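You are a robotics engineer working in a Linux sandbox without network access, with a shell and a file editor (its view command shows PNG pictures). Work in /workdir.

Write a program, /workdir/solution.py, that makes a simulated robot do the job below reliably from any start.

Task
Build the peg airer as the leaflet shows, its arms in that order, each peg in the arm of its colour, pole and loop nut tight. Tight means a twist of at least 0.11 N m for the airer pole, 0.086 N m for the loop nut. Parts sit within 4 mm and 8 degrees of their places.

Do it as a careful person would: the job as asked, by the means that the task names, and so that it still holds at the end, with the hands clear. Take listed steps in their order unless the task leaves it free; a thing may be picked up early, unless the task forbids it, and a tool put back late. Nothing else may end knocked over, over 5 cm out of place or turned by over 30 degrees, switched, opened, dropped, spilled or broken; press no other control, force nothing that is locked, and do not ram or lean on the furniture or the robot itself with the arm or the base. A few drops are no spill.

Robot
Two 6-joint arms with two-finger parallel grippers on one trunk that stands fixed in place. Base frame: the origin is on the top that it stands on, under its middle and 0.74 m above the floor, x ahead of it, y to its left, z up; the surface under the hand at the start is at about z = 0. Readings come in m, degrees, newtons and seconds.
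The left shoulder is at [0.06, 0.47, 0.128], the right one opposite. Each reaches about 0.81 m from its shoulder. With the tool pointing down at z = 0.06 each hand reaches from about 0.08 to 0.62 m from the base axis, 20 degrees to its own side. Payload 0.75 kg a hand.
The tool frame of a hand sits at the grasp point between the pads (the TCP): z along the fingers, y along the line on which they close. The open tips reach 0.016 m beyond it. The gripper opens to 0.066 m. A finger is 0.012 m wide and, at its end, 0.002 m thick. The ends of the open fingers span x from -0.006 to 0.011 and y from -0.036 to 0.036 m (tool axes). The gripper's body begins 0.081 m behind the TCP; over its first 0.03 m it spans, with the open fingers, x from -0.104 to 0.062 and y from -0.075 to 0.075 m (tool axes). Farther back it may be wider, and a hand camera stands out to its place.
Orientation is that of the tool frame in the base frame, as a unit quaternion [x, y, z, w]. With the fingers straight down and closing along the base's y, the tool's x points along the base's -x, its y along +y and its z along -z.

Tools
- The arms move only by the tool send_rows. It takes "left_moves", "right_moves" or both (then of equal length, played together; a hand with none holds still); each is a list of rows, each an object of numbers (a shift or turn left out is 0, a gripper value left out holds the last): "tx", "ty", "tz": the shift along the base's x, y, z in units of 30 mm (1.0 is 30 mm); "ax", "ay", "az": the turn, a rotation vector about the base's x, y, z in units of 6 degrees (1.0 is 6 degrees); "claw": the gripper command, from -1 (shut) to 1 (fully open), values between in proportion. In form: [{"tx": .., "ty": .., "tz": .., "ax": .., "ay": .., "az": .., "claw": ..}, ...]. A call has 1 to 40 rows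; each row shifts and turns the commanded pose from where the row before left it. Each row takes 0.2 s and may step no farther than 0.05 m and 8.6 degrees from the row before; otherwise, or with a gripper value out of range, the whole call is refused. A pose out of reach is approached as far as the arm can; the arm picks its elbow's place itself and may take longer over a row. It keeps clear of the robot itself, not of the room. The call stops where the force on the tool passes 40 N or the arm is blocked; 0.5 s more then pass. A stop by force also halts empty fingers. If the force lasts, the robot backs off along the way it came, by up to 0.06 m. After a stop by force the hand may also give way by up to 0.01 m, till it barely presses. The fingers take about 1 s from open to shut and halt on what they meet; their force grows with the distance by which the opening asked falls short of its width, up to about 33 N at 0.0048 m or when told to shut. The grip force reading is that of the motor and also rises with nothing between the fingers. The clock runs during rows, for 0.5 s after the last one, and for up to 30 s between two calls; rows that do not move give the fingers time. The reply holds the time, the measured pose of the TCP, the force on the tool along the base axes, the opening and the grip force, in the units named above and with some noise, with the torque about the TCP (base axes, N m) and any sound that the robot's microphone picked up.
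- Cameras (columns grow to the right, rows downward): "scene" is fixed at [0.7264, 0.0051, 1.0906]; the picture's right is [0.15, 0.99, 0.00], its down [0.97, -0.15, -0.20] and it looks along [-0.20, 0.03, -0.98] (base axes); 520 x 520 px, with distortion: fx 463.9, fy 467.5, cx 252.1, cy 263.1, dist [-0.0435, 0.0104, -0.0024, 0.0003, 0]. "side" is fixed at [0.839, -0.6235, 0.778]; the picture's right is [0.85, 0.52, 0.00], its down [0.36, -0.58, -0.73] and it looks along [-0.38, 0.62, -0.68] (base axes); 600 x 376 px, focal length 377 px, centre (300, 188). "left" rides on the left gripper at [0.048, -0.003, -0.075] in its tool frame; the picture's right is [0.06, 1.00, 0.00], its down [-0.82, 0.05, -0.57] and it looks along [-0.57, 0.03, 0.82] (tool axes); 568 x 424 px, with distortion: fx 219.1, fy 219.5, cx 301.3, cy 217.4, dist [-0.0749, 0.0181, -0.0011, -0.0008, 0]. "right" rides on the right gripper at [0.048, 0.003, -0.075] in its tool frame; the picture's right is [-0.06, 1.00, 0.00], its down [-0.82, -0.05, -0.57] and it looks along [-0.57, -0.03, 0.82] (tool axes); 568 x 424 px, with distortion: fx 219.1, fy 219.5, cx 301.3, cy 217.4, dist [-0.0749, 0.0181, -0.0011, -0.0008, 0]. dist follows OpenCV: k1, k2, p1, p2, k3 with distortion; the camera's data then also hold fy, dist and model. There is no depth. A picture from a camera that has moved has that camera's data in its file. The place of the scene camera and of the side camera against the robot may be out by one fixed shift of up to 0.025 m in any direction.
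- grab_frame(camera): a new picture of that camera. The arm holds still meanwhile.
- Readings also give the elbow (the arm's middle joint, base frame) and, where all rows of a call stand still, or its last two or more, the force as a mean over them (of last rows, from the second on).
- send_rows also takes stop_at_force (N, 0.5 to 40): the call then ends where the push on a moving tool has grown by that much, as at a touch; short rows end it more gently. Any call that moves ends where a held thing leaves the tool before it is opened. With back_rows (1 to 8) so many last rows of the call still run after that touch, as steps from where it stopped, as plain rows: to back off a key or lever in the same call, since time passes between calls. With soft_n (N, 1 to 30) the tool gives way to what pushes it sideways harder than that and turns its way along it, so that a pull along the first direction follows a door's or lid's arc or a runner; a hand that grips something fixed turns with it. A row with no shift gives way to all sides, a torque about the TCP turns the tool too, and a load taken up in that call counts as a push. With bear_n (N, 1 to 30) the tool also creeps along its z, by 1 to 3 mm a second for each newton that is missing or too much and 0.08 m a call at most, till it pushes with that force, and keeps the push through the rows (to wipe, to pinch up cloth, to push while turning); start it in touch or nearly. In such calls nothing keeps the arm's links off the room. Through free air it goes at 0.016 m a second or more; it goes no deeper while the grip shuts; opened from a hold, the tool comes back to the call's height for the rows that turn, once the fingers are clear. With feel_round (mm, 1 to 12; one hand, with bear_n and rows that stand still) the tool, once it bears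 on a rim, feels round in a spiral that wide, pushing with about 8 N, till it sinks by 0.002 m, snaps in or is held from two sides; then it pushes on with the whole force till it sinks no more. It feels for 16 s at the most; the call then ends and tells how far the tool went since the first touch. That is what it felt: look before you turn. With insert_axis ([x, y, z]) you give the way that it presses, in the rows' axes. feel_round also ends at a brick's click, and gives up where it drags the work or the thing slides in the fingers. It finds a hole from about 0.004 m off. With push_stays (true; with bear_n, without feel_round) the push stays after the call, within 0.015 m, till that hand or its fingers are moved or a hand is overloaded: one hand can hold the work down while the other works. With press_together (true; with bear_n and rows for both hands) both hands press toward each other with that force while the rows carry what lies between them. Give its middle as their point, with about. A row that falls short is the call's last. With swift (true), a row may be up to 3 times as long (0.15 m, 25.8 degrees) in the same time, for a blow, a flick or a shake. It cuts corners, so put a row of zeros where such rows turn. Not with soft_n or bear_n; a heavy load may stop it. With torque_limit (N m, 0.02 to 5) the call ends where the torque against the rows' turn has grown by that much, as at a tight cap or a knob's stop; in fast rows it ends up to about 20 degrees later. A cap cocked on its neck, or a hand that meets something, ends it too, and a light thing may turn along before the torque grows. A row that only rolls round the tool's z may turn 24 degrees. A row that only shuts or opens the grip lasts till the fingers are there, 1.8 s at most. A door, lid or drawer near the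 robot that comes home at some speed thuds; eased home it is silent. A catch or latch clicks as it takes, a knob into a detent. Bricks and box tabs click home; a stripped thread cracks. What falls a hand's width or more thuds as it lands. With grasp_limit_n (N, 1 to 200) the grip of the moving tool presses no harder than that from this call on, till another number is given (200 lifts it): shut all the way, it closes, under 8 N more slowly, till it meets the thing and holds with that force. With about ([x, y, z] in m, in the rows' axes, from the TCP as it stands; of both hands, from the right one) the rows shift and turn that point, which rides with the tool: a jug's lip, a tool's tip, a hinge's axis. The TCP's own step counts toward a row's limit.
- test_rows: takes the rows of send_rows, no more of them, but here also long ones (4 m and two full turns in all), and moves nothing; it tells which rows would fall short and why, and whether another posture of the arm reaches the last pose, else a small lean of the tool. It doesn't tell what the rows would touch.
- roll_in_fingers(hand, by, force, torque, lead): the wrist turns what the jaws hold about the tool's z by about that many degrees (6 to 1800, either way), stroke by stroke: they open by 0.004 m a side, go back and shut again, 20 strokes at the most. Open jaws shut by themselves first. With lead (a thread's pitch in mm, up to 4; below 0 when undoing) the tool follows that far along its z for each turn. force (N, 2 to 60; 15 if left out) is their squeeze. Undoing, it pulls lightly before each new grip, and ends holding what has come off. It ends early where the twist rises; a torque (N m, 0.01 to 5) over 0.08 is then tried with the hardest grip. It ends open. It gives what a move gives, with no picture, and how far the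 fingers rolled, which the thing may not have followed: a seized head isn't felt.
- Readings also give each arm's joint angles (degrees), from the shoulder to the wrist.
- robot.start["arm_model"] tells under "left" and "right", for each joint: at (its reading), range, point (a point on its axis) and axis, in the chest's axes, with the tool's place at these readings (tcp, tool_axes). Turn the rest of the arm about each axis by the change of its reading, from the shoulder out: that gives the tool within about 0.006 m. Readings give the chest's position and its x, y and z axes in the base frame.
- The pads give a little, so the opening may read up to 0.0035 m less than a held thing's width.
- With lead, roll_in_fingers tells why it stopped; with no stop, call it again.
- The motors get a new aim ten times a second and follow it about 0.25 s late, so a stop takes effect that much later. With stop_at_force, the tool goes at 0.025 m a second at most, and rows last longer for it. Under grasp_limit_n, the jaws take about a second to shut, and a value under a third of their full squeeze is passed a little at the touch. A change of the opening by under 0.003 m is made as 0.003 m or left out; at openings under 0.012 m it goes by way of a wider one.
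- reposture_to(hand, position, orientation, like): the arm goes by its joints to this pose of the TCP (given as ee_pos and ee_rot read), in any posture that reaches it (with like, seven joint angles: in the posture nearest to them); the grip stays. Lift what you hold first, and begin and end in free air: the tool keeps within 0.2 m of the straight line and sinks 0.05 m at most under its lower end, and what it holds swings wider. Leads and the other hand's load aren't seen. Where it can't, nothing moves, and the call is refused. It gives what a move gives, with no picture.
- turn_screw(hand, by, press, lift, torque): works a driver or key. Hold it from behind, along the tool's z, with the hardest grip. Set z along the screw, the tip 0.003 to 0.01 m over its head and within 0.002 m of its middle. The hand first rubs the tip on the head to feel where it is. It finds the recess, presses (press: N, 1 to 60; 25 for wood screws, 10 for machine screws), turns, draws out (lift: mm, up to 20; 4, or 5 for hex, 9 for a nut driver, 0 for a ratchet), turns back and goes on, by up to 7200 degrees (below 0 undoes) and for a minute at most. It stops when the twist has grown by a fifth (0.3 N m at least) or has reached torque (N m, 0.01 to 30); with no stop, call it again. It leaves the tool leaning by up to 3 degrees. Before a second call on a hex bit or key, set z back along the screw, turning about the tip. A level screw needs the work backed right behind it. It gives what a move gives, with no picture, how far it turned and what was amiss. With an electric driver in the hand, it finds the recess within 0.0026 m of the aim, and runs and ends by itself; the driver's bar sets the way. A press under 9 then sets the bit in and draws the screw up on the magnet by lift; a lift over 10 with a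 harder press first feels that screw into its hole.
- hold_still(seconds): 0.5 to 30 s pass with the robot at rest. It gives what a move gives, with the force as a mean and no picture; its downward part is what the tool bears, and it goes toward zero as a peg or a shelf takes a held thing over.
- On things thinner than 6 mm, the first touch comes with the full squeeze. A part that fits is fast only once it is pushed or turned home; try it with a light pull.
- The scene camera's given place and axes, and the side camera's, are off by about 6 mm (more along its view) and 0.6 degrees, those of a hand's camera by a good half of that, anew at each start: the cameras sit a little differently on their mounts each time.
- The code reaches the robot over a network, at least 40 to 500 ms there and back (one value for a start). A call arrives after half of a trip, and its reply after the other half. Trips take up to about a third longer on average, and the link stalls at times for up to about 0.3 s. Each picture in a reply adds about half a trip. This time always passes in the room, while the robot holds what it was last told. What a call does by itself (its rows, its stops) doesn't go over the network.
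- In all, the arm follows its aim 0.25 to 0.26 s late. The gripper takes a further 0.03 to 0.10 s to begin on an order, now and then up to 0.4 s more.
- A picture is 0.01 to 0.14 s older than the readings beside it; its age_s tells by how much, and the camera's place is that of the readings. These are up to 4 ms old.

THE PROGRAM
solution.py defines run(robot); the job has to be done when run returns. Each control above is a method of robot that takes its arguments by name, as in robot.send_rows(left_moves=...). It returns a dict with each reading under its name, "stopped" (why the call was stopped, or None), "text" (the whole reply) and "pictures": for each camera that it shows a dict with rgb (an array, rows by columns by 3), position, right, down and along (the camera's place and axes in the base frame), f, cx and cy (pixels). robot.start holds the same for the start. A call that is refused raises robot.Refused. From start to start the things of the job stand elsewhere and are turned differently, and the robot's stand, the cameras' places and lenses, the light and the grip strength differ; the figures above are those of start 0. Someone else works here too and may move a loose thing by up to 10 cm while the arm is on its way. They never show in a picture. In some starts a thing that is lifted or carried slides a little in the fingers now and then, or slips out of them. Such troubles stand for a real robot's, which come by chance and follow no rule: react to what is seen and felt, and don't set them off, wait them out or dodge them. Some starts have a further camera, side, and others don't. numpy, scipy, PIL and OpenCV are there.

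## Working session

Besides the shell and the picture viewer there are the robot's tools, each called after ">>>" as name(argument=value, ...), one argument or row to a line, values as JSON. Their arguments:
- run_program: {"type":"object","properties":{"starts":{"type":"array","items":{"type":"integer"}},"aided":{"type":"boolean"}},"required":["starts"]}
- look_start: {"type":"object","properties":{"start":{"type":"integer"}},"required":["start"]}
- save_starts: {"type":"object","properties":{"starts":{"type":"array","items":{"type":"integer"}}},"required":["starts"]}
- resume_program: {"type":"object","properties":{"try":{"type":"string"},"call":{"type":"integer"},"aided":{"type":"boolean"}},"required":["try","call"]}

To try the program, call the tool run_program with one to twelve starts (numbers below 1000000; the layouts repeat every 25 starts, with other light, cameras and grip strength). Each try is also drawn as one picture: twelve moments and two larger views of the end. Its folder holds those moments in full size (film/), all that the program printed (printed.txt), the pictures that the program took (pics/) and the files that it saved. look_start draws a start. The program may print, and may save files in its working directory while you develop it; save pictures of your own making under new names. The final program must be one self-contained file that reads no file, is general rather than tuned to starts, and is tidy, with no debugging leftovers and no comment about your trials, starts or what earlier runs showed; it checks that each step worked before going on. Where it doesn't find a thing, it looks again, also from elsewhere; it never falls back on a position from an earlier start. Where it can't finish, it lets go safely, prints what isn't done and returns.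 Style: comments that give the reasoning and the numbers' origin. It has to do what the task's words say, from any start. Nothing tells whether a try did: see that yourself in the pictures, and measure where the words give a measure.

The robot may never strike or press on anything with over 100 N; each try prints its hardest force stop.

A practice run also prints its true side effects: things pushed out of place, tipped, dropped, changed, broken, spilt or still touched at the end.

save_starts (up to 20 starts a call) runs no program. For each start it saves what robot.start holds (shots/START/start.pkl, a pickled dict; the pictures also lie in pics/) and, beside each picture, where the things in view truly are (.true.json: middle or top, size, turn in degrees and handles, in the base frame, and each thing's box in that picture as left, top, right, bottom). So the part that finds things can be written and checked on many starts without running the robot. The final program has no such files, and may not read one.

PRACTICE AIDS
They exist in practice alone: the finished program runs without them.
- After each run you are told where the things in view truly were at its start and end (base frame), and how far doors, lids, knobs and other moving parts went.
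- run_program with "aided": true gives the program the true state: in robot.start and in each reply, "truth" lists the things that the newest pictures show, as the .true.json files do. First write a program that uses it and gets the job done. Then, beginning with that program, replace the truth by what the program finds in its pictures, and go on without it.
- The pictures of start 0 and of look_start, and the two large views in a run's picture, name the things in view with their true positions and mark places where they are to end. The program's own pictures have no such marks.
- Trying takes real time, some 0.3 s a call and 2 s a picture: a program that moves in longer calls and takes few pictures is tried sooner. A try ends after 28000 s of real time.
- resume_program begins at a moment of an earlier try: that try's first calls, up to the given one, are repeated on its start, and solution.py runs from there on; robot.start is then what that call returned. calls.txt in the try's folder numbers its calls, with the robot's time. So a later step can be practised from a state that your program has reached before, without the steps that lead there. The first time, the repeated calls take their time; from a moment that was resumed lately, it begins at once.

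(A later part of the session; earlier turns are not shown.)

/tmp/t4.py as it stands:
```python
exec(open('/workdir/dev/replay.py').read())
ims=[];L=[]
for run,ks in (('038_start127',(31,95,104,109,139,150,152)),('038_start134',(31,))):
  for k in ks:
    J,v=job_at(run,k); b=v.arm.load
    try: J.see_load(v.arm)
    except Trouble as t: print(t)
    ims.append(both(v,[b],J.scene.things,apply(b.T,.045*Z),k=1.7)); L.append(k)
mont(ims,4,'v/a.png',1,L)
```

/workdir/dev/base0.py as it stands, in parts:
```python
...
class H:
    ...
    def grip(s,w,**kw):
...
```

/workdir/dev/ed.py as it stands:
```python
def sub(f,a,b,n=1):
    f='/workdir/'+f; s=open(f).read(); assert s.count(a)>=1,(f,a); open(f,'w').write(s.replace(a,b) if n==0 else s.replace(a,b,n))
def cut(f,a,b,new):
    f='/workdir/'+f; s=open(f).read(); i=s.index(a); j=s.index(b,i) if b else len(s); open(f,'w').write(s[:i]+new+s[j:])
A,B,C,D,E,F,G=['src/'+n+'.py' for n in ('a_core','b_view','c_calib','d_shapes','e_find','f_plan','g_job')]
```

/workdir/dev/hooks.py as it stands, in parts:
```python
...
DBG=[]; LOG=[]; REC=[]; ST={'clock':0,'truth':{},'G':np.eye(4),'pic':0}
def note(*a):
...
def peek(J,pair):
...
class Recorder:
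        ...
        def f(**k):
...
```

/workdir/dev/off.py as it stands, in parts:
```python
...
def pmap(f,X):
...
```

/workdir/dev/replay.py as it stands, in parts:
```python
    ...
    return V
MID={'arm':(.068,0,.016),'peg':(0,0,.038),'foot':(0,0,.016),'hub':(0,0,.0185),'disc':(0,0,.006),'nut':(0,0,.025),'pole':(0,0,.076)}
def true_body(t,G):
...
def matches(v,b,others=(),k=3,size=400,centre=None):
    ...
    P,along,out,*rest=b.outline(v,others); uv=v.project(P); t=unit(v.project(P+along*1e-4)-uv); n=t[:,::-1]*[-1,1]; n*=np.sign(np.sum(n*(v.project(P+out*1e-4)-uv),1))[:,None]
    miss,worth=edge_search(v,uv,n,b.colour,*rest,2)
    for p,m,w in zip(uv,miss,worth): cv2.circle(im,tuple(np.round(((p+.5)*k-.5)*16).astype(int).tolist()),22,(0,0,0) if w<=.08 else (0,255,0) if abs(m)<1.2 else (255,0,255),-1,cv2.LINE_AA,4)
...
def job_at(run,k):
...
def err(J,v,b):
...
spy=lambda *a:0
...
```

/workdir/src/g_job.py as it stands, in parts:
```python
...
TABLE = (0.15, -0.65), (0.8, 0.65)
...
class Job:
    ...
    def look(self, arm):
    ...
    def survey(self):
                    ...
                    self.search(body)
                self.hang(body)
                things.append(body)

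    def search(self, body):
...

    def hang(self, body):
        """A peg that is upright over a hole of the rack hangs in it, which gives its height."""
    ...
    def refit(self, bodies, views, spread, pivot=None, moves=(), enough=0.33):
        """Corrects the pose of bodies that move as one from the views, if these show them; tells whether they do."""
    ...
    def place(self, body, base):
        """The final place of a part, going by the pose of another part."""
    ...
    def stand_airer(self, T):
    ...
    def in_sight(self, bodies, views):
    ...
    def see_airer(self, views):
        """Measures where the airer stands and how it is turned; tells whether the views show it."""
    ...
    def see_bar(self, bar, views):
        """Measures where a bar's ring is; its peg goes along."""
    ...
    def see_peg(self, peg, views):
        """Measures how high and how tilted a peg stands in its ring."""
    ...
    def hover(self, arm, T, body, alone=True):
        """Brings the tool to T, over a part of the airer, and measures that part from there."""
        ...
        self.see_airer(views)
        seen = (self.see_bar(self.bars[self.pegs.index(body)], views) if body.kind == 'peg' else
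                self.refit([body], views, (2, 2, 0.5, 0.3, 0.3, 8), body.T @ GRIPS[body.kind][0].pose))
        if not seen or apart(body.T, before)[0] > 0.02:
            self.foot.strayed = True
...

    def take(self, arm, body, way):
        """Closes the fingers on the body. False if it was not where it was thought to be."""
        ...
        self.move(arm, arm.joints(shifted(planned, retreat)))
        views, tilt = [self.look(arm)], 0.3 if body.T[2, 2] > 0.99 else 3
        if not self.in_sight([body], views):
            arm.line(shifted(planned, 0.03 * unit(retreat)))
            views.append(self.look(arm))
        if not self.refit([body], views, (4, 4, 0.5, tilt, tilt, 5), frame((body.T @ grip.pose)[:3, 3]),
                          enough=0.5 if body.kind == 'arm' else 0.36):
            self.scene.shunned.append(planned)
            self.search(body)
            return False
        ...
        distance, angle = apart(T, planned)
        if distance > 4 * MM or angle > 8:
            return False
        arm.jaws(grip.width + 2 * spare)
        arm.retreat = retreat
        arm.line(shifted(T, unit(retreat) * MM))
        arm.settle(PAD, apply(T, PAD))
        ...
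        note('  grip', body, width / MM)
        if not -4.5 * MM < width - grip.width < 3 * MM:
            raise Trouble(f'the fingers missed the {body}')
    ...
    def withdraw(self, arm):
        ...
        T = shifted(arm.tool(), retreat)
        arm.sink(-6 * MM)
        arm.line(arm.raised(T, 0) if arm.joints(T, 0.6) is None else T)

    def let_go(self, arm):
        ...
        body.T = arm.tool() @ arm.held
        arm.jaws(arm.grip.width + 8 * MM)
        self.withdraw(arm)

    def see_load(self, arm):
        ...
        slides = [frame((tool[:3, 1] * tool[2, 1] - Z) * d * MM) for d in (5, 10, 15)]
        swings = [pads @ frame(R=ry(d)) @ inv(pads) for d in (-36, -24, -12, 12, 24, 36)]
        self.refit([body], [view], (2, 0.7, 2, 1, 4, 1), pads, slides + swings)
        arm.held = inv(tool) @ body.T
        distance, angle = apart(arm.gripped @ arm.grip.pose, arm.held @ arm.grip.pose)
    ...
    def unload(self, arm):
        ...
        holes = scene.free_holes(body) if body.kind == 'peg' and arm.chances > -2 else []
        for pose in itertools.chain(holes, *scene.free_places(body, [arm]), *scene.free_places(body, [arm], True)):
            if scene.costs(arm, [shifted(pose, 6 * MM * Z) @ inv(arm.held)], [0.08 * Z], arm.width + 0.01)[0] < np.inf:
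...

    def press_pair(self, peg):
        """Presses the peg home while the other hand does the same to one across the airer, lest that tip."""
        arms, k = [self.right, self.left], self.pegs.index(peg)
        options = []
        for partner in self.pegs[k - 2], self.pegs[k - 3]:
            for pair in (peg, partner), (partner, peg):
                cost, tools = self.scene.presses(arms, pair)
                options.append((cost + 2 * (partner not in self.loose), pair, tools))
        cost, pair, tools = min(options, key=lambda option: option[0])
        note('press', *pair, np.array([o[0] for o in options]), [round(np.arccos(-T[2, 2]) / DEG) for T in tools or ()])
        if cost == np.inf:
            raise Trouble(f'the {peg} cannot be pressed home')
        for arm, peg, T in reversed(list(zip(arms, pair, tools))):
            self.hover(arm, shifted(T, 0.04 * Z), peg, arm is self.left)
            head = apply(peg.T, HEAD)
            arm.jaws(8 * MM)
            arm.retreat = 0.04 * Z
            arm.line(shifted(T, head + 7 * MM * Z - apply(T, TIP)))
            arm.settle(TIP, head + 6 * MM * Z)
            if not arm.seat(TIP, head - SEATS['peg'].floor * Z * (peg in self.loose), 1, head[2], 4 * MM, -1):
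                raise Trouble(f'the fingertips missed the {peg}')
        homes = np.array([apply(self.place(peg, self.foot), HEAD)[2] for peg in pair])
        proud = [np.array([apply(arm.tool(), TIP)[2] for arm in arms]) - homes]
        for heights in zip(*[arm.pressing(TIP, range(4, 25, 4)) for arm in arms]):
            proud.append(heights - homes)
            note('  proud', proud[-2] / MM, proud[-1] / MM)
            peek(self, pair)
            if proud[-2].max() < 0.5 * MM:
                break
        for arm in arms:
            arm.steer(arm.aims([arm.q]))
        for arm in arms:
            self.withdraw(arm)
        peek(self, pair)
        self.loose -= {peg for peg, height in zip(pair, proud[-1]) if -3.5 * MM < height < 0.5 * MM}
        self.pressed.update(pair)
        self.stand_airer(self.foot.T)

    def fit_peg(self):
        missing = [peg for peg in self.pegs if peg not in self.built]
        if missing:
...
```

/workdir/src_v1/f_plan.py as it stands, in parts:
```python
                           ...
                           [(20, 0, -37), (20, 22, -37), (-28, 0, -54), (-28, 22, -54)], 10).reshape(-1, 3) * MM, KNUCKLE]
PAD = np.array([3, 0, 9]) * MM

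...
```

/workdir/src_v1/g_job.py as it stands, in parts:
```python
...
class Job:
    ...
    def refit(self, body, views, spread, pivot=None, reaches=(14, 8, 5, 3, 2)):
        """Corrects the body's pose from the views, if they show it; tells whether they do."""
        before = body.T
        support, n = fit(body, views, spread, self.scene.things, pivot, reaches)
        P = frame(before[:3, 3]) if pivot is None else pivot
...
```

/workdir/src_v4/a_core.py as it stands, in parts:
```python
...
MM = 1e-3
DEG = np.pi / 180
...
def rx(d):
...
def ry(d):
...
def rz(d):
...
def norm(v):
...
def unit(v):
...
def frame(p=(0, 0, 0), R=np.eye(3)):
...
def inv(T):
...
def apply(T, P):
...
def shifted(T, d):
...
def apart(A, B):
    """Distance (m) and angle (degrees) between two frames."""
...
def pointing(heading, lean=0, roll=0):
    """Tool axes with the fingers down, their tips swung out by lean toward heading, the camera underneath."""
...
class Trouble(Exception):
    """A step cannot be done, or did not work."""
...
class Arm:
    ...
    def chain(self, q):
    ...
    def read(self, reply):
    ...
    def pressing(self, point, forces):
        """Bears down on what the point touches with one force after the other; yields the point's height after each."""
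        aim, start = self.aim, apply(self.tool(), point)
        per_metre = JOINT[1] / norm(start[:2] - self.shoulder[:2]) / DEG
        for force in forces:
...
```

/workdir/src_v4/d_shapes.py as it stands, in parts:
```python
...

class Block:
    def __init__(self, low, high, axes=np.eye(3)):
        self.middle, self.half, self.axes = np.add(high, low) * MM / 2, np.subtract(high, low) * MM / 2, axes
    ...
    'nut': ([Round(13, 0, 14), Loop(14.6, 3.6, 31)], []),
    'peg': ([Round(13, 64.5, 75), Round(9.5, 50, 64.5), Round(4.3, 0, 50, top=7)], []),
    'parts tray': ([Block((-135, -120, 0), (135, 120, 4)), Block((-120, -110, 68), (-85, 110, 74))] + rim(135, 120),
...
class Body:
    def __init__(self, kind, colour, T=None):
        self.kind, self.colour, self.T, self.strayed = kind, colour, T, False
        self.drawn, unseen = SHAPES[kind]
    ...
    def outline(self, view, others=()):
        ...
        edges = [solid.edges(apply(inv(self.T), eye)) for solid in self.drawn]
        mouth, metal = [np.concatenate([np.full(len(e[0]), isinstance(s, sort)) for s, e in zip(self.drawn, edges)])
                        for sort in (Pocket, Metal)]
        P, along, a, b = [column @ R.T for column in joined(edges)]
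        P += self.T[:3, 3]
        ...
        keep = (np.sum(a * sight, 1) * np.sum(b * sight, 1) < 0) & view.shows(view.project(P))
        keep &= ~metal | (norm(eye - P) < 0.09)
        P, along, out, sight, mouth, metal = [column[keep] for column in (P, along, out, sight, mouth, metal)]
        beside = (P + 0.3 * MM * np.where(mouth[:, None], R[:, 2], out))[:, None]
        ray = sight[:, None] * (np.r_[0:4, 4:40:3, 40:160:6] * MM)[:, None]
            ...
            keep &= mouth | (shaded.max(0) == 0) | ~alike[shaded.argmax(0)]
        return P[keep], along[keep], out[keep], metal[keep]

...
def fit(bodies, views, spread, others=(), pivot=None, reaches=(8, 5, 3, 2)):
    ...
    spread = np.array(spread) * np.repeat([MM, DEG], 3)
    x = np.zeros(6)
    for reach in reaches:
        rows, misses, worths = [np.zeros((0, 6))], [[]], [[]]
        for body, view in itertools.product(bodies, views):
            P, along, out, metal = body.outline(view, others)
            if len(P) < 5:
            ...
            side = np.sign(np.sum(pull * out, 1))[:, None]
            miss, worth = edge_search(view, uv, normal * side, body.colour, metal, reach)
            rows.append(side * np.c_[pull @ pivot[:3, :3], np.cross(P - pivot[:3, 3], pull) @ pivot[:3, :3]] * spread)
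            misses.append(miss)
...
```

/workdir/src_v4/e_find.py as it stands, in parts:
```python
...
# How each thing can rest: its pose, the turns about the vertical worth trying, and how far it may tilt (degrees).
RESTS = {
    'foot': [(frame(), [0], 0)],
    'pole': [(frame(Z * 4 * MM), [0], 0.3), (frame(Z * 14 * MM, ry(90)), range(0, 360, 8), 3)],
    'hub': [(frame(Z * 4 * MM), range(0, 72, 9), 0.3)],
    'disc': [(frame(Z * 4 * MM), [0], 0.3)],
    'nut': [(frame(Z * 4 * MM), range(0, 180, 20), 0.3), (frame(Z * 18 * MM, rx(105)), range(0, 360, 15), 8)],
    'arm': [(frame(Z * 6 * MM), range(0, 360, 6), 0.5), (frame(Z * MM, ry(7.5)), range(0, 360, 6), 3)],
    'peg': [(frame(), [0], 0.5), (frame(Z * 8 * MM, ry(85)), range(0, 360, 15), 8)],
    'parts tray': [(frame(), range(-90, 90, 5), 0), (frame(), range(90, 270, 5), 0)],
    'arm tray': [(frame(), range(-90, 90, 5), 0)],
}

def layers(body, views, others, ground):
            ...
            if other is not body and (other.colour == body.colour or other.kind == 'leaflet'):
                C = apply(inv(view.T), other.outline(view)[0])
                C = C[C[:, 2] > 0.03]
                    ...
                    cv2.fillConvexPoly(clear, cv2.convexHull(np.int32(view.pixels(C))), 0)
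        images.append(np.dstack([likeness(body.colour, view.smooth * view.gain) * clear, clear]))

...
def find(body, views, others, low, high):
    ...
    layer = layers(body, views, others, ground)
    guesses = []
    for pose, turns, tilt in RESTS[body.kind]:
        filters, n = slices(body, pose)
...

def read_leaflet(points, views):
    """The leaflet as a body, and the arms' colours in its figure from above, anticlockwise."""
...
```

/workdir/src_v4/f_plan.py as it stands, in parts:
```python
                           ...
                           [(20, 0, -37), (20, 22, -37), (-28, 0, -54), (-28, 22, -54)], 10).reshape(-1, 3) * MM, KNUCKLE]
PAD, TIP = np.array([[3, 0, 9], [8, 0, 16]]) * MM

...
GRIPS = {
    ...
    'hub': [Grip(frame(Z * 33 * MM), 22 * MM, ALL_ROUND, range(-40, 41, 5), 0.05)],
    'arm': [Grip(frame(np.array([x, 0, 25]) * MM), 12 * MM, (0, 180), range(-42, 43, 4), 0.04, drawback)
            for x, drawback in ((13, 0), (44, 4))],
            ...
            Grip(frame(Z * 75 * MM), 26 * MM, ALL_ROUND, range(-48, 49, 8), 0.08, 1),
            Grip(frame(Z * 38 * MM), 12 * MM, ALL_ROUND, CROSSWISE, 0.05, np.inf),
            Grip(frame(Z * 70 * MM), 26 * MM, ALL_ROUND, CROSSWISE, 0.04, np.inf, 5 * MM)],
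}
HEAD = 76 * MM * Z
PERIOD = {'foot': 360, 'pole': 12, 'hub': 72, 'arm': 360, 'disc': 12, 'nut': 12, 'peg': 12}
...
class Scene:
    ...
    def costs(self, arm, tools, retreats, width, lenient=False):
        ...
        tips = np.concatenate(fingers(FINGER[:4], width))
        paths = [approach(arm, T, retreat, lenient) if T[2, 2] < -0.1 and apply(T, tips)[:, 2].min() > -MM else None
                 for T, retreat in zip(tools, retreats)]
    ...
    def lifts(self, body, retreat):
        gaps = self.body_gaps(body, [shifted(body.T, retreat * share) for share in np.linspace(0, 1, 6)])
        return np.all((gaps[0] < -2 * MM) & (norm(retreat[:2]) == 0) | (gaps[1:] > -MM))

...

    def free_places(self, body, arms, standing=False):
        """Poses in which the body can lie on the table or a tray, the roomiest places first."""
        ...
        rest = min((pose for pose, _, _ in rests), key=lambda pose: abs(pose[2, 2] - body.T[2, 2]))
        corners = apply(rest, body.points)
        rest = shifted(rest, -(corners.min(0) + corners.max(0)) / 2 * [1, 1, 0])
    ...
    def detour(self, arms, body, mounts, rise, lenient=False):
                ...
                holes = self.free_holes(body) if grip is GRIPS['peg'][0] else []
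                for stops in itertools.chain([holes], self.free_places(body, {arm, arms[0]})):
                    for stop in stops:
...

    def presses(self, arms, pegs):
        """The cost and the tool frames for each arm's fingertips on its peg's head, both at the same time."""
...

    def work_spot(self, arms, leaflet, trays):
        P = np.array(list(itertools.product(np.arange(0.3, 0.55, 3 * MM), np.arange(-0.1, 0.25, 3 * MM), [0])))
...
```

View /workdir/v/a.png

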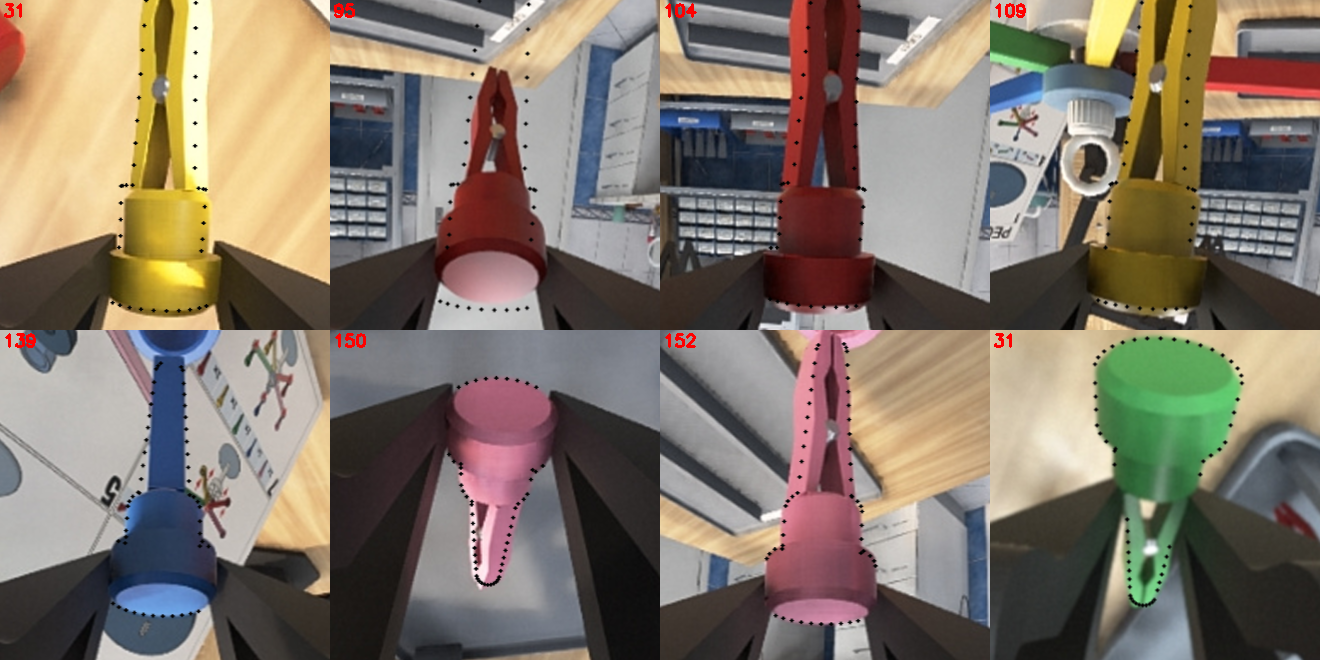

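```bash
cd /workdir && python3 - <<'E'
exec(open('/workdir/dev/ed.py').read())
sub(D,'''class Block:
''','''class Clip(Round):
    """A peg's clip, taken as round; being flat, it looks up to 2 mm a side wider or narrower as it is turned."""


class Block:
''')
sub(D,"[Round(13, 64.5, 75), Round(9.5, 50, 64.5), Round(4.3, 0, 50, top=7)]","[Round(13, 64.3, 74), Round(13, 74, 76, top=11), Round(9, 50.5, 64.3), Clip(5, 0, 50.5, top=7)]")
sub(D,'''        mouth, metal = [np.concatenate([np.full(len(e[0]), isinstance(s, sort)) for s, e in zip(self.drawn, edges)])
                        for sort in (Pocket, Metal)]
''','''        sort = np.repeat([type(solid) for solid in self.drawn], [len(edge[0]) for edge in edges])
''')
sub(D,'''        keep &= ~metal | (norm(eye - P) < 0.09)
        P, along, out, sight, mouth, metal = [column[keep] for column in (P, along, out, sight, mouth, metal)]
''','''        keep &= (sort != Metal) | (norm(eye - P) < 0.09)
        P, along, out, sight, sort = [column[keep] for column in (P, along, out, sight, sort)]
        mouth = sort == Pocket
''')
sub(D,"out[keep], metal[keep]","out[keep], sort[keep]")
sub(D,"P, along, out, metal = body.outline(view, others)","P, along, out, sort = body.outline(view, others)")
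sub(D,"    x = np.zeros(6)\n    for reach","    x, wider = np.zeros(6), collections.Counter()\n    for reach")
sub(D,'''            miss, worth = edge_search(view, uv, normal * side, body.colour, metal, reach)
''','''            clip, before = sort == Clip, wider[body, view]
            miss, worth = edge_search(view, uv + normal * side * clip[:, None] * before, normal * side, body.colour, sort == Metal, reach)
            most = 2 * MM * norm(pull).mean()
            wider[body, view] = np.clip(before + (clip * worth) @ miss / (clip @ worth + 0.2), -most, most)
            miss -= clip * (wider[body, view] - before)
''')
sub(G,"for d in (-36, -24, -12, 12, 24, 36)]","for d in (-48, -36, -24, -12, 12, 24, 36, 48)]")
sub('dev/replay.py',"b.colour,*rest,2)","b.colour,rest[0]==Metal,2)")
E
python3 /tmp/t4.py | cut -c1-130; python3 /tmp/t3.py | grep -v -E "votes|refit (airer|[a-z]* arm)" | awk '/refit/{s=$4;next}{print s,$0}' | cut -c1-100; python3 /tmp/t4.py >/dev/null
```

```text
  refit yellow peg 0.53 [11, 1, -2, 4, 16, 9, -1, 4, 6, 12, 9, 6] 45 [ -0.11  -0.92  -1.14   0.81 -44.33  -1.08]
the yellow peg has swung in the fingers
  refit red peg 0.41 [-5, -12, -12, -12, 7, -3, -5, -7, -13, -14, -11, -11] 47 [  3.28   0.3    0.84  -0.25 -46.91   0.33]
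the red peg has swung in the fingers
  refit red peg 0.57 [18, 11, 0, -9, -2, -8, 10, 12, 0, 3, -3, -4] 44 [ 1.52 -0.31  1.11  0.23 -1.75 -0.55]
  refit yellow peg 0.47 [13, -6, -7, -12, 0, 2, 0, 7, 3, 9, 1, -1] 44 [-0.06  0.37  0.28 -0.27 -1.13  0.77]
  refit blue peg 0.65 [26, 17, -5, -7, -6, -5, 7, 9, 19, 0, 3, 6] 52 [-0.94  0.08 -0.64 -0.07  0.15  0.05]
  refit pink peg 0.74 [35, 19, 28, 24, -5, -3, -3, 12, 33, 13, 15, 3] 60 [ 0.67  0.36 -1.29 -0.05 -1.14 -0.45]
  refit pink peg 0.68 [28, 20, 3, 8, 0, -2, 4, 21, 8, 12, 6, 1] 54 [ 1.03  0.08 -0.87  0.74 -0.7  -0.8 ]
  refit green peg 0.76 [45, 33, 11, 7, -7, -2, -12, 32, 34, 9, -11, -13] 75 [-1.15  0.61 -1.85  0.28  0.55  0.65]
0.8 164 green peg ([-0.7, 1.2, -0.4], 0, 0) ([0.3, -0.9, -0.9], 4, 5)
0.67 169 green peg ([-0.5, 1.4, -0.3], 0, 0) ([0.4, -0.1, -1.5], 5, 5)
0.65 170 red peg ([0.4, -1.0, 0.2], 0, 0) ([1.1, -2.1, -1.2], 4, 4)
0.74 183 yellow peg ([0.3, 1.6, -0.3], 0, 0) ([1.5, 1.1, -0.2], 4, 6)
0.66 184 pink peg ([-0.1, -0.6, -0.2], 0, 0) ([0.3, 0.1, -0.0], 1, 2)
0.66 199 blue peg ([-1.0, -0.1, 0.4], 0, 0) ([-0.7, 0.8, -1.1], 5, 2)
0.87 200 red peg ([0.5, -0.9, 0.4], 0, 0) ([2.8, 2.2, 0.7], 3, 12)
0.89 205 red peg ([1.1, 0.7, -0.5], 0, 0) ([0.1, 0.8, 0.1], 12, 13)
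0.66 210 blue peg ([-0.5, -0.6, 0.4], 0, 0) ([0.8, 1.4, -1.4], 4, 1)
0.87 211 red peg ([-0.0, -0.0, -0.0], 0, 0) ([0.9, 3.7, 0.6], 5, 12)
0.86 168 red peg 9.7 0.133 ([1.8, -2.0, -2.3], 2, 4)
0.77 168 yellow peg 8.9 0.132 ([0.3, -0.4, -1.9], 5, 6)
0.87 168 green peg 11.2 0.133 ([-0.3, -1.6, -0.8], 5, 5)
0.95 168 blue peg 11.1 0.133 ([-1.1, -0.8, -0.8], 2, 2)
0.88 168 pink peg 11.3 0.133 ([1.4, -0.3, -0.6], 2, 2)
0.93 204 red peg 6.2 0.126 ([0.6, 0.0, 0.6], 12, 13)
0.75 204 yellow peg 0.9 0.122 ([0.8, -0.9, 0.2], 2, 0)
0.92 204 green peg 0.3 0.122 ([-0.9, -0.3, -0.5], 1, 0)
0.95 204 blue peg 10.9 0.133 ([-0.3, -0.6, -1.1], 1, 1)
0.91 204 pink peg 1.3 0.122 ([-0.3, -1.1, 0.3], 2, 1)
0.89 209 red peg 5.5 0.126 ([1.0, -0.2, -0.0], 12, 13)
0.81 209 yellow peg 1.0 0.122 ([0.7, -0.9, 0.6], 2, 0)
0.93 209 green peg 0.4 0.122 ([-0.8, -0.4, -0.4], 1, 0)
0.94 209 blue peg 10.8 0.133 ([-0.2, -0.6, -1.1], 1, 1)
0.92 209 pink peg 1.2 0.122 ([-0.1, -0.8, 0.4], 2, 1)
```

View /workdir/v/a.png

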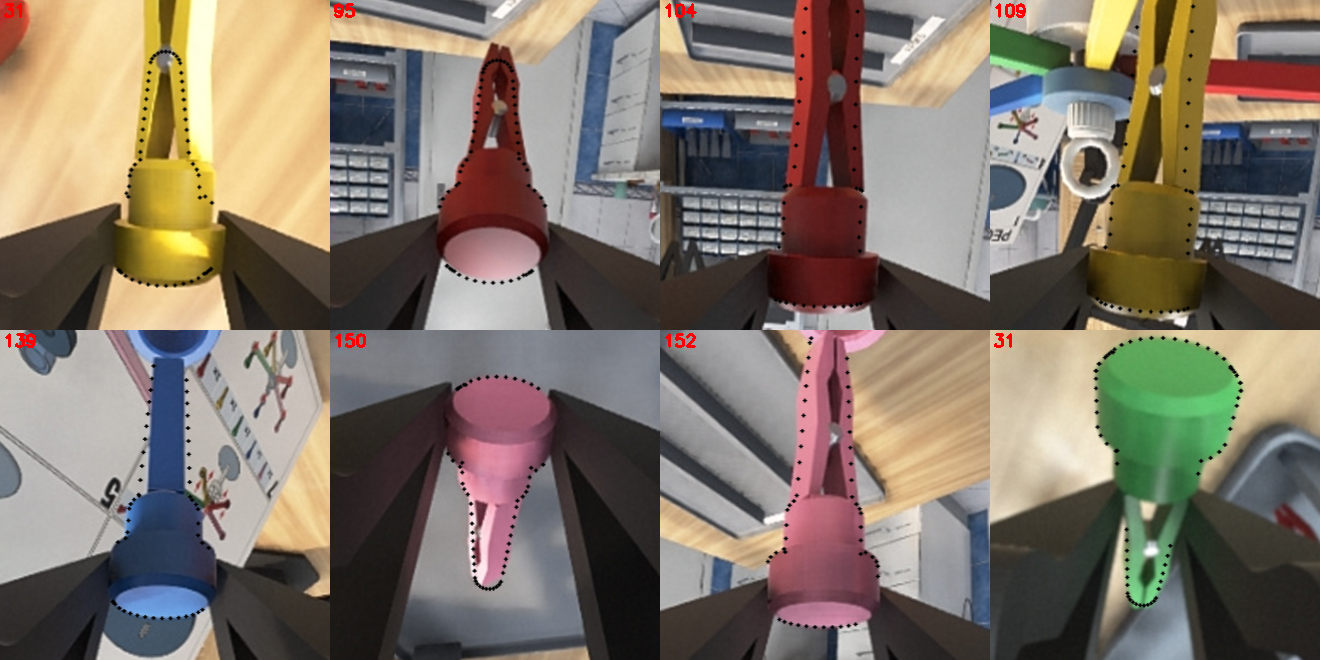

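```bash
cd /workdir && python3 - <<'E'
exec(open('/workdir/dev/ed.py').read())
sub(D,"Clip(5, 0, 50.5, top=7)]","Clip(6.5, 14, 50.5, top=7),\n             Clip(4.5, 0, 14, top=6.5)]")
sub(G,"        self.refit([body], [view], (2, 0.7, 2, 1, 4, 1), pads, slides + swings)\n",
"""        spread = 2, 0.7, 2, 1, 4, 1
        if not self.refit([body], [view], spread, pads, slides + swings[3:5], 0.3):
            self.refit([body], [view], spread, pads, swings)
""")
sub(F,"for share in np.linspace(0, 1, 6)])\n        return np.all((gaps[0] < -2 * MM) & (norm(retreat[:2]) == 0) | (gaps[1:] > -MM))",
      "for share in np.linspace(0, 1, 26)])\n        return np.all((gaps[0] < -2 * MM) & (norm(retreat[:2]) == 0) & (np.arange(21) < 10)[:, None] | (gaps[5:] > -MM))")
cut(F,"    def presses(","    def work_spot",'''    def presses(self, arms, pegs, homes):
        """The cost, and each arm's tool frame and retreat, for holding two pegs by their heads at the same time."""
        total, chosen, limbs = 0, [], []
        ways = np.array(list(itertools.product(range(0, 360, 15), range(5, 66, 10))))
        for arm, peg, home in zip(arms, pegs, homes):
            tools = [frame(apply(home, HEAD), pointing(*way)) @ frame(-PAD) for way in ways]
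            retreats = [0.055 * unit(Z - 2 * T[:3, 2]) for T in tools]
            with self.imagining([peg], limbs):
                costs = self.costs(arm, tools, retreats, 38 * MM) + ((ways[:, 1] - 25) / 25) ** 2
            if costs.min() == np.inf:
                return np.inf, None
            total += costs.min()
            chosen.append((tools[costs.argmin()], retreats[costs.argmin()]))
            limbs.append(Limb(arm, approach(arm, *chosen[-1])))
        return total, chosen

''')
sub(F,"PAD, TIP = np.array([[3, 0, 9], [8, 0, 16]]) * MM","PAD = np.array([3, 0, 9]) * MM")
cut(G,"    def press_pair","    def fit_peg",'''    def press_pair(self, peg):
        """Presses the peg home while the other hand does the same to one across the airer, lest that tip."""
        arms, k, width = [self.right, self.left], self.pegs.index(peg), GRIPS['peg'][0].width
        options = []
        for partner in self.pegs[k - 2], self.pegs[k - 3]:
            for pair in (peg, partner), (partner, peg):
                cost, holds = self.scene.presses(arms, pair, [self.place(peg, self.foot) for peg in pair])
                options.append((cost + 2 * (partner not in self.loose), pair, holds))
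        cost, pair, holds = min(options, key=lambda option: option[0])
        note('press', *pair, np.array([o[0] for o in options]), [round(np.arccos(-T[2, 2]) / DEG) for T, _ in holds or ()])
        if cost == np.inf:
            raise Trouble(f'the {peg} cannot be pressed home')
        homes = {}
        for arm, peg, (T, retreat) in reversed(list(zip(arms, pair, holds))):
            self.hover(arm, shifted(T, retreat), peg, arm is self.left)
            head, homes[arm] = apply(peg.T, HEAD), apply(self.place(peg, self.bars[self.pegs.index(peg)]), HEAD)[2]
            arm.jaws(width + 0.014)
            arm.retreat = retreat
            arm.line(shifted(T, head + MM * Z - apply(T, PAD)))
            arm.settle(PAD, head, height=1.5 * MM)
        for arm, peg in zip(arms, pair):
            if not -4.5 * MM < arm.jaws(0) - width < 3 * MM:
                raise Trouble(f'the fingers missed the {peg}')
        proud = [np.inf]
        for heights in zip(*[arm.pressing(PAD, range(4, 25, 4)) for arm in arms]):
            proud.append(max(height - homes[arm] for arm, height in zip(arms, heights)))
            note('  proud', np.array([height - homes[arm] for arm, height in zip(arms, heights)]) / MM, [arm.width for arm in arms])
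            peek(self, pair)
            if proud[-2] < -MM:
                break
        self.pressed.update(pair)
        for arm in arms:
            arm.steer(arm.aims([arm.q]))
        for arm in arms:
            arm.jaws(width + 0.014)
        for arm in arms:
            self.withdraw(arm)
        for arm, peg in zip(arms, pair):
            self.check_peg(peg, [self.look(arm)])
        peek(self, pair)

    def check_peg(self, peg, views):
        """Notes whether the peg is home, if the views show it."""
        self.see_airer(views)
        if self.see_peg(peg, views):
            proud = apply(peg.T - self.place(peg, self.bars[self.pegs.index(peg)]), HEAD)[2]
            note('  home?', peg, proud / MM, np.arccos(peg.T[2, 2]) / DEG)
            (self.loose.add if proud > 2.2 * MM or peg.T[2, 2] < np.cos(7 * DEG) else self.loose.discard)(peg)
        self.stand_airer(self.foot.T)

''')
sub(G,"self.see_bar(self.bars[self.pegs.index(body)], views) if body.kind == 'peg' else","self.see_peg(body, views) if body.kind == 'peg' else")
sub(G,"apart(body.T, before)[0] > 0.02:","apart(body.T, before)[0] > 0.025:")
sub(A,"        aim, start = self.aim, apply(self.tool(), point)\n","        aim, start = self.aim + self.lowering(0.1 * MM), apply(self.tool(), point)\n")
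# search: review the rest
sub(G,'''                    self.hang(body)
                    return views
''','''                    self.review(views, body)
                    return views
''')
sub(G,'''    def hang(self, body):''','''    def review(self, views, found):
        """Where one loose thing has moved, others may have, too: these are found anew as far as the views show them."""
        loads = [arm.load for arm in self.arms]
        for body in self.scene.things:
            if body not in (self.leaflet, found, *loads, *self.built) and sum(self.in_sight([body], [view]) for view in views) > 1:
                before = body.T
                if not self.refit([body], views, (3, 3, 0.5, 0.3, 0.3, 2), enough=0.4):
                    body.strayed = not find(body, views, self.scene.things, *TABLE)
                    note('  REVIEW', body, body.strayed); spy('', body)
            if body not in loads:
                self.hang(body)

    def hang(self, body):''')
sub(G,"                before = body.T\n                if not self.refit([body], views, (3, 3, 0.5","                if not self.refit([body], views, (3, 3, 0.5")
# take: several views
sub(G,"    def take(self, arm, body, way):","    def take(self, arm, body, way, views):")
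sub(G,"        views, tilt = [self.look(arm)], 0.3 if body.T[2, 2] > 0.99 else 3\n        if not self.in_sight([body], views):",
      "        views[:], tilt = views[-1:] + [self.look(arm)], 0.3 if body.T[2, 2] > 0.99 else 3\n        if not self.in_sight([body], views[-1:]):")
sub(G,'''        if not self.refit([body], views, (4, 4, 0.5, tilt, tilt, 5), frame((body.T @ grip.pose)[:3, 3]),
                          enough=0.5 if body.kind == 'arm' else 0.36):
            self.scene.shunned.append(planned)
''','''        if not self.refit([body], views, (4, 4, 0.5 if len(views) == 1 else 2, tilt, tilt, 5), frame((body.T @ grip.pose)[:3, 3]),
                          enough=0.5 if body.kind == 'arm' else 0.4):
            views.clear()
            self.scene.shunned.append(planned)
''')
sub(G,"        arm.jaws(grip.width + 2 * spare)\n        arm.retreat = retreat\n","        views.clear()\n        arm.jaws(grip.width + 2 * spare)\n        arm.retreat = retreat\n")
sub(G,"    def take(self, arm, body, way, views):","    def take(self, arm, body, way):")
sub(G,"        views[:], tilt = views[-1:] + [self.look(arm)],","        views, body.glimpses = body.glimpses + [self.look(arm)], []\n        tilt =")
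sub(G,"            views.clear()\n","")
sub(G,"        views.clear()\n","")
sub(G,"        if distance > 4 * MM or angle > 8:\n            return False\n","        if distance > 4 * MM or angle > 8:\n            body.glimpses = views[-1:]\n            return False\n")
sub(D,"self.kind, self.colour, self.T, self.strayed = kind, colour, T, False","self.kind, self.colour, self.T, self.strayed, self.glimpses = kind, colour, T, False, []")
sub(G,"        if not -4.5 * MM < width - grip.width < 3 * MM:","        if not -4.5 * MM < width - grip.width < 3.5 * MM:")
sub(F,"Grip(frame(Z * 38 * MM), 12 * MM,","Grip(frame(Z * 38 * MM), 12.5 * MM,")
E
python3 /tmp/t4.py | cut -c1-130; grep -h "grip .* peg 1\?[0-9]\." runs/03*/log.txt | awk '{print $NF}' | xargs
```

```text
  refit yellow peg 0.51 [17, 7, 8, 8, 6, 8] 50 [-1.17 -1.05  0.01  0.53 -0.51 -1.62]
  refit red peg 0.11 [-5, -15, -12, -13, -8, -14] 52 [-0.35 -0.08 -0.01  0.04 -0.13 -0.11]
  refit red peg 0.51 [-5, 16, 3, -8, -8, -14, -14, -14, -13] 52 [  3.35   0.37   0.97  -0.28 -45.45   0.38]
the red peg has swung in the fingers
  refit red peg 0.63 [23, 17, 1, -10, 14, 4] 49 [ 1.44 -0.47  1.11  0.27 -2.31 -0.61]
  refit yellow peg 0.39 [10, -3, -10, -12, 4, -1] 49 [-0.04  0.42  0.34 -0.3  -1.43  0.82]
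  refit blue peg 0.66 [28, 18, 3, -3, 11, 21] 56 [-0.88  0.09 -0.82 -0.    0.46 -0.01]
  refit pink peg 0.76 [39, 29, 24, 26, 20, 30] 65 [ 0.63  0.4  -1.25 -0.11 -1.05 -0.83]
  refit pink peg 0.75 [35, 25, 14, 17, 25, 10] 59 [ 1.02  0.21 -0.55  1.01 -1.84 -1.03]
  refit green peg 0.83  79 [-1.21  0.7  -2.03  0.24  0.11  0.49]
13.7 15.2 13.9
```

```bash
cd /workdir && python3 - <<'E'
exec(open('/workdir/dev/ed.py').read())
sub(F,"(gaps[0] < -2 * MM) & (norm(retreat[:2]) == 0) & (np.arange(21) < 10)[:, None] | (gaps[5:] > -MM))",
      "(gaps[0] < -2 * MM) & (body.T[2, 2] > 0.98 and norm(retreat[:2]) == 0) | (gaps[5:] > -MM))")
cut(E,"RESTS = {","    'parts tray': [(",'''RESTS = {
    'foot': [(frame(), [0], 0)],
    'pole': [(frame(Z * 4 * MM), [0], 0.3), (frame(Z * 13 * MM, ry(90)), range(0, 360, 8), 3)],
    'hub': [(frame(Z * 4 * MM), range(0, 72, 9), 0.3)],
    'disc': [(frame(Z * 4 * MM), [0], 0.3)],
    'nut': [(frame(Z * 4 * MM), range(0, 180, 20), 0.3), (frame(Z * 16 * MM, rx(100)), range(0, 360, 15), 8)],
    'arm': [(frame(Z * 6 * MM), range(0, 360, 6), 0.5), (frame(Z * MM, ry(7.5)), range(0, 360, 6), 4),
            (frame(Z * 9 * MM, ry(-4) @ rx(90)), range(0, 360, 6), 4), (frame(Z * 9 * MM, ry(-4) @ rx(-90)), range(0, 360, 6), 4),
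            (frame(Z * 34 * MM, rx(180)), range(0, 360, 6), 4)],
    'peg': [(frame(Z * 2 * MM), [0], 0.5), (frame(Z * 8 * MM, ry(85)), range(0, 360, 15), 8), (frame(Z * 78 * MM, rx(180)), [0], 0.5)],
''')
cut(E,"    guesses = []\n","def read_leaflet",'''    top, found = 0.08, [(0, 0, body.T)]
    for pose, turns, tilt in RESTS[body.kind]:
        filters, n = slices(body, pose)
        scores = np.array([sum(cv2.filter2D(layer(h), -1, cv2.warpAffine(level, cv2.getRotationMatrix2D((n, n), turn, 1), level.shape),
                                            borderType=cv2.BORDER_REPLICATE) for h, level in filters) for turn in turns])
        top = max(top, scores.max())
        for _ in range(3):
            k, i, j = np.unravel_index(scores.argmax(), scores.shape)
            score, body.T = scores[k, i, j], frame(ground[i, j], rz(turns[k])) @ pose
            if score < 0.6 * top:
                break
            scores[:, norm(ground - ground[i, j]) < 0.02] = -1
            near = sorted((view for view in views if len(body.outline(view, others)[0]) > 12),
                          key=lambda view: norm(view.T[:3, 3] - body.T[:3, 3]))[:7]
            support, _ = fit([body], near, (8, 8, 3 if tilt else 0, tilt, tilt, 8), others)
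            if tilt and support < 0.6:
                first = support, body.T
                leaning, _ = fit([body], near, (8, 8, 8, 8, 8, 8), others, frame(apply(body.T, body.points.mean(0))), (12, 8, 8, 5, 3, 2))
                support, body.T = (leaning, body.T) if leaning > support + 0.12 else first
            if support > (0.6 if body.colour == 'white' else 0.35 if score > 0.4 else 0.5):
                found.append((support + 0.6 * score, support, body.T))
            DBG.append((round(float(score), 2), round(float(support), 2)))
        _, support, body.T = max(found, key=lambda f: f[0])
        if support > 0.78 and tilt:
            break
    return support > 0


''')
cut(E,"                C = apply(inv(view.T), other.outline(view)[0])","        images.append",'''                C = apply(inv(view.T) @ other.T, other.points)
                C = C[C[:, 2] > 0.03]
                if len(C) > 2:
                    hull = cv2.convexHull(np.int32(view.pixels(C)))
                    cv2.polylines(cv2.fillConvexPoly(clear, hull, 0), [hull], True, 0, 5)
''')
cut(F,"    'arm': [Grip(","    'disc'",'''    'arm': [Grip(frame(np.array([13, 0, 25]) * MM), 12 * MM, (0, 180), range(-42, 43, 4), 0.04),
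            Grip(frame(np.array([44, 0, 25]) * MM), 12 * MM, (0, 180), range(-42, 43, 4), 0.04, 4),
            Grip(frame(np.array([60, 0, 25]) * MM, rx(90)), 14 * MM, (0, 180), range(-60, 61, 6), 0.04, 4),
            Grip(frame(np.array([60, 0, 25]) * MM, rx(-90)), 14 * MM, (0, 180), range(-60, 61, 6), 0.04, 4),
            Grip(frame(np.array([36, 0, 24]) * MM, rx(180)), 12 * MM, (0, 180), range(-48, 49, 8), 0.05, np.inf)],
''')
sub(F,"if T[2, 2] < -0.1 and","if T[2, 2] < 0.1 and")
sub(F,"HEAD = 76",'''STOPS = {'pole': [frame(), frame(Z * 11 * MM, ry(90))], 'hub': [frame()], 'disc': [frame()],
         'nut': [frame(), frame(Z * 14 * MM, rx(100))], 'peg': [frame(Z * 7 * MM, ry(85)), frame()],
         'arm': [frame(Z * MM, ry(7.5)), frame(Z * 85 * MM, ry(33) @ rx(90)), frame(Z * 85 * MM, ry(33) @ rx(-90))]}
HEAD = 76''')
cut(F,"    def free_places(","        corners = apply(rest",'''    def free_places(self, body, arms, rest):
        """Poses in which the body can rest on the table or a tray, the roomiest places first."""
''')
sub(F,"itertools.chain([holes], self.free_places(body, {arm, arms[0]})):","itertools.chain([holes], *[self.free_places(body, {arm, arms[0]}, rest) for rest in STOPS[body.kind][:1 if body.kind == 'peg' else 3]]):")
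sub(G,"itertools.chain(holes, *scene.free_places(body, [arm]), *scene.free_places(body, [arm], True)):","itertools.chain(holes, *[poses for rest in STOPS[body.kind] for poses in scene.free_places(body, [arm], rest)]):")
sub(G,"        arm.sink(-6 * MM)\n","        if retreat[2] > 0.4 * norm(retreat):\n            arm.sink(-6 * MM)\n")
sub(G,'''        arm.jaws(arm.grip.width + 8 * MM)
        self.withdraw(arm)
''','''        underneath = abs(arm.tool()[2, 1]) > 0.6
        if underneath:
            arm.retreat = -0.045 * arm.tool()[:3, 2]
        arm.jaws(arm.grip.width + (20 if underneath else 8) * MM)
        self.withdraw(arm)
''')
E
cat > /tmp/t5.py <<'E'
exec(open('/workdir/dev/replay.py').read())
note=lambda *a:0
def job(run):
    J,v=job_at(run,25); V=J.V; W=[J.leaflet]; out=[]; t0=time.time(); T={}; [T.update(w.truth) for w in V[1:25]]; v.truth=T
    for bodies, pictures, low, high in (([J.foot], V[1:25], (0.25, -0.25), (0.7, 0.25)),([J.trays[1], *J.bars], V[1:13], (0.25, -0.65), (0.78, 0)),([J.trays[0], J.hub, J.pole, J.nut, J.disc, *J.pegs],V[13:25], (0.22, 0), (0.78, 0.62))):
        for b in bodies:
            DBG.clear(); ok=find(b,pictures,W,low,high); W.append(b); e=err(J,v,b)
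            if not ok or norm(e[0])>2.5 or abs(e[1]-e[2])>2 or len(DBG)>1: out.append(f'  {b} {ok} {e} {DBG}')
    return f'{run} {time.time()-t0:.0f}s\n'+'\n'.join(out)
print('\n'.join(pmap(job,sys.argv[1:])))
E
python3 /tmp/t5.py 038_start127 038_start134 038_start138 038_start146
```

```text
multiprocessing.pool.RemoteTraceback: 
"""
Traceback (most recent call last):
  File "/tmp/t5.py", line 7, in job
    DBG.clear(); ok=find(b,pictures,W,low,high); W.append(b); e=err(J,v,b)
                                                                ~~~^^^^^^^
  File "<string>", line 82, in err
KeyError: 'arm tray'
"""

The above exception was the direct cause of the following exception:

Traceback (most recent call last):
  File "/tmp/t5.py", line 10, in <module>
    print('\n'.join(pmap(job,sys.argv[1:])))
                    ~~~~^^^^^^^^^^^^^^^^^^
  File "<string>", line 26, in pmap
KeyError: 'arm tray'
```

```bash
cd /workdir && sed -i "s/^MID={'arm':(.068,0,.016),/MID={'parts tray':(0,0,.037),'arm tray':(0,0,.012),'arm':(.068,0,.016),/" dev/replay.py && python3 /tmp/t5.py 038_start127 038_start134 038_start138 038_start146 2>&1 | tail -50
```

```text
038_start127 21s
  grey arm tray True ([0.8, 0.6, 0.0], 0, 0) [(0.57, 0.7), (0.37, 0.44), (0.37, 0.39)]
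  red arm True ([-0.3, 0.8, 0.5], 0, 0) [(0.61, 0.95), (0.49, 0.48), (0.48, 0.52)]
  yellow arm True ([0.3, 0.6, 0.7], 0, 0) [(0.6, 0.85), (0.49, 0.44), (0.43, 0.41)]
  green arm True ([-0.2, 1.0, 0.8], 0, 0) [(0.56, 0.91), (0.48, 0.47), (0.45, 0.5)]
  blue arm True ([-0.4, 0.7, 0.1], 0, 0) [(0.55, 0.87), (0.45, 0.49), (0.39, 0.42)]
  pink arm True ([0.1, 0.3, 0.9], 0, 0) [(0.42, 0.9), (0.4, 0.48), (0.36, 0.51)]
  grey parts tray True ([-0.3, -0.7, 0.0], 0, 0) [(0.6, 0.66), (0.43, 0.39), (0.38, 0.26), (0.59, 0.35), (0.41, 0.35), (0.37, 0.34)]
  white pole True ([-0.1, -0.3, 0.4], 0, 0) [(0.44, 0.94), (0.28, 0.36)]
  white nut True ([-0.0, -0.3, -0.1], 0, 0) [(0.58, 0.9), (0.39, 0.27), (0.38, 0.29)]
  red peg True ([-0.2, -1.3, -1.7], 91, 96) [(0.2, 0.62), (0.51, 0.88), (0.38, 0.38), (0.34, 0.86)]
038_start134 23s
  grey arm tray True ([-0.2, -0.6, 0.0], 0, 0) [(0.61, 0.75), (0.41, 0.31), (0.41, 0.42)]
  red arm True ([-0.2, 0.7, 0.7], 0, 0) [(0.65, 0.85), (0.5, 0.33), (0.48, 0.37)]
  yellow arm True ([0.0, 0.3, 1.0], 0, 0) [(0.63, 0.82), (0.5, 0.46), (0.45, 0.37)]
  green arm True ([-0.1, 0.5, 0.4], 0, 0) [(0.62, 0.84), (0.5, 0.33), (0.49, 0.44)]
  blue arm True ([0.0, 0.1, 0.1], 0, 0) [(0.59, 0.87), (0.48, 0.43), (0.4, 0.36)]
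  pink arm True ([-0.0, 0.3, 0.9], 0, 0) [(0.47, 0.9), (0.45, 0.49), (0.43, 0.5)]
  grey parts tray True ([-0.9, -0.9, 0.0], 0, 0) [(0.57, 0.73), (0.41, 0.35), (0.38, 0.23), (0.58, 0.34), (0.4, 0.39), (0.38, 0.34)]
  white pole True ([-0.6, 0.2, 0.7], 0, 0) [(0.34, 0.93), (0.28, 0.3), (0.22, 0.25)]
  white nut True ([0.0, -0.2, 0.7], 0, 0) [(0.46, 0.8), (0.33, 0.13), (0.31, 0.33)]
  green peg True ([0.6, -0.5, -0.7], 84, 83) [(0.22, 0.29), (0.16, 0.2), (0.64, 0.84), (0.52, 0.45), (0.45, 0.28)]
038_start138 23s
  grey arm tray True ([-0.3, -1.1, 0.0], 0, 0) [(0.53, 0.75), (0.37, 0.41), (0.37, 0.39)]
  red arm True ([0.1, -0.2, 0.9], 0, 0) [(0.57, 0.87), (0.47, 0.39), (0.44, 0.41)]
  yellow arm True ([-0.0, -0.1, 1.2], 0, 0) [(0.56, 0.88), (0.46, 0.46), (0.42, 0.44)]
  green arm True ([-0.0, 0.0, 0.8], 0, 0) [(0.61, 0.87), (0.49, 0.48), (0.47, 0.41)]
  blue arm True ([-0.0, -0.1, 0.5], 0, 0) [(0.61, 0.87), (0.5, 0.5), (0.44, 0.46)]
  pink arm True ([-0.1, -0.0, 1.4], 0, 0) [(0.45, 0.87), (0.42, 0.41), (0.4, 0.46)]
  grey parts tray True ([-0.3, -0.3, 0.0], 0, 0) [(0.54, 0.68), (0.37, 0.35), (0.35, 0.16), (0.54, 0.36), (0.37, 0.38), (0.35, 0.23)]
  white pole True ([-0.2, -0.6, 0.5], 0, 0) [(0.37, 0.96), (0.24, 0.36)]
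  red peg True ([-0.1, 0.3, -1.6], 88, 90) [(0.27, 0.25), (0.16, 0.23), (0.66, 0.86), (0.54, 0.41), (0.51, 0.87)]
  blue peg True ([0.4, 0.8, -1.6], 88, 89) [(0.27, 0.45), (0.5, 0.78), (0.36, 0.39), (0.33, 0.26)]
038_start146 22s
  grey arm tray True ([0.8, -0.0, 0.0], 0, 0) [(0.58, 0.69), (0.4, 0.43), (0.39, 0.43)]
  red arm True ([0.4, 0.5, 1.4], 0, 0) [(0.69, 0.82), (0.53, 0.4), (0.5, 0.38)]
  yellow arm True ([0.0, 1.3, 0.7], 0, 0) [(0.61, 0.8), (0.48, 0.37), (0.48, 0.46)]
  green arm True ([-0.4, 1.0, 0.8], 0, 0) [(0.6, 0.86), (0.47, 0.46), (0.47, 0.43)]
  blue arm True ([0.3, 0.8, 0.1], 0, 0) [(0.62, 0.86), (0.48, 0.42), (0.45, 0.46)]
  pink arm True ([-0.3, 0.6, 0.8], 0, 0) [(0.46, 0.79), (0.46, 0.4), (0.44, 0.43)]
  grey parts tray True ([-1.2, -1.0, 0.0], 0, 0) [(0.6, 0.72), (0.4, 0.45), (0.39, 0.36), (0.59, 0.45), (0.4, 0.36), (0.38, 0.33)]
  white pole True ([0.1, -0.0, 0.9], 0, 0) [(0.32, 0.36), (0.3, 0.96)]
  white nut True ([-0.1, -0.7, 0.8], 0, 0) [(0.54, 0.87), (0.35, 0.23)]
  pink peg True ([0.3, -0.1, 1.0], 82, 82) [(0.29, 0.39), (0.23, 0.24), (0.22, 0.25), (0.57, 0.84), (0.55, 0.53), (0.51, 0.51)]
```

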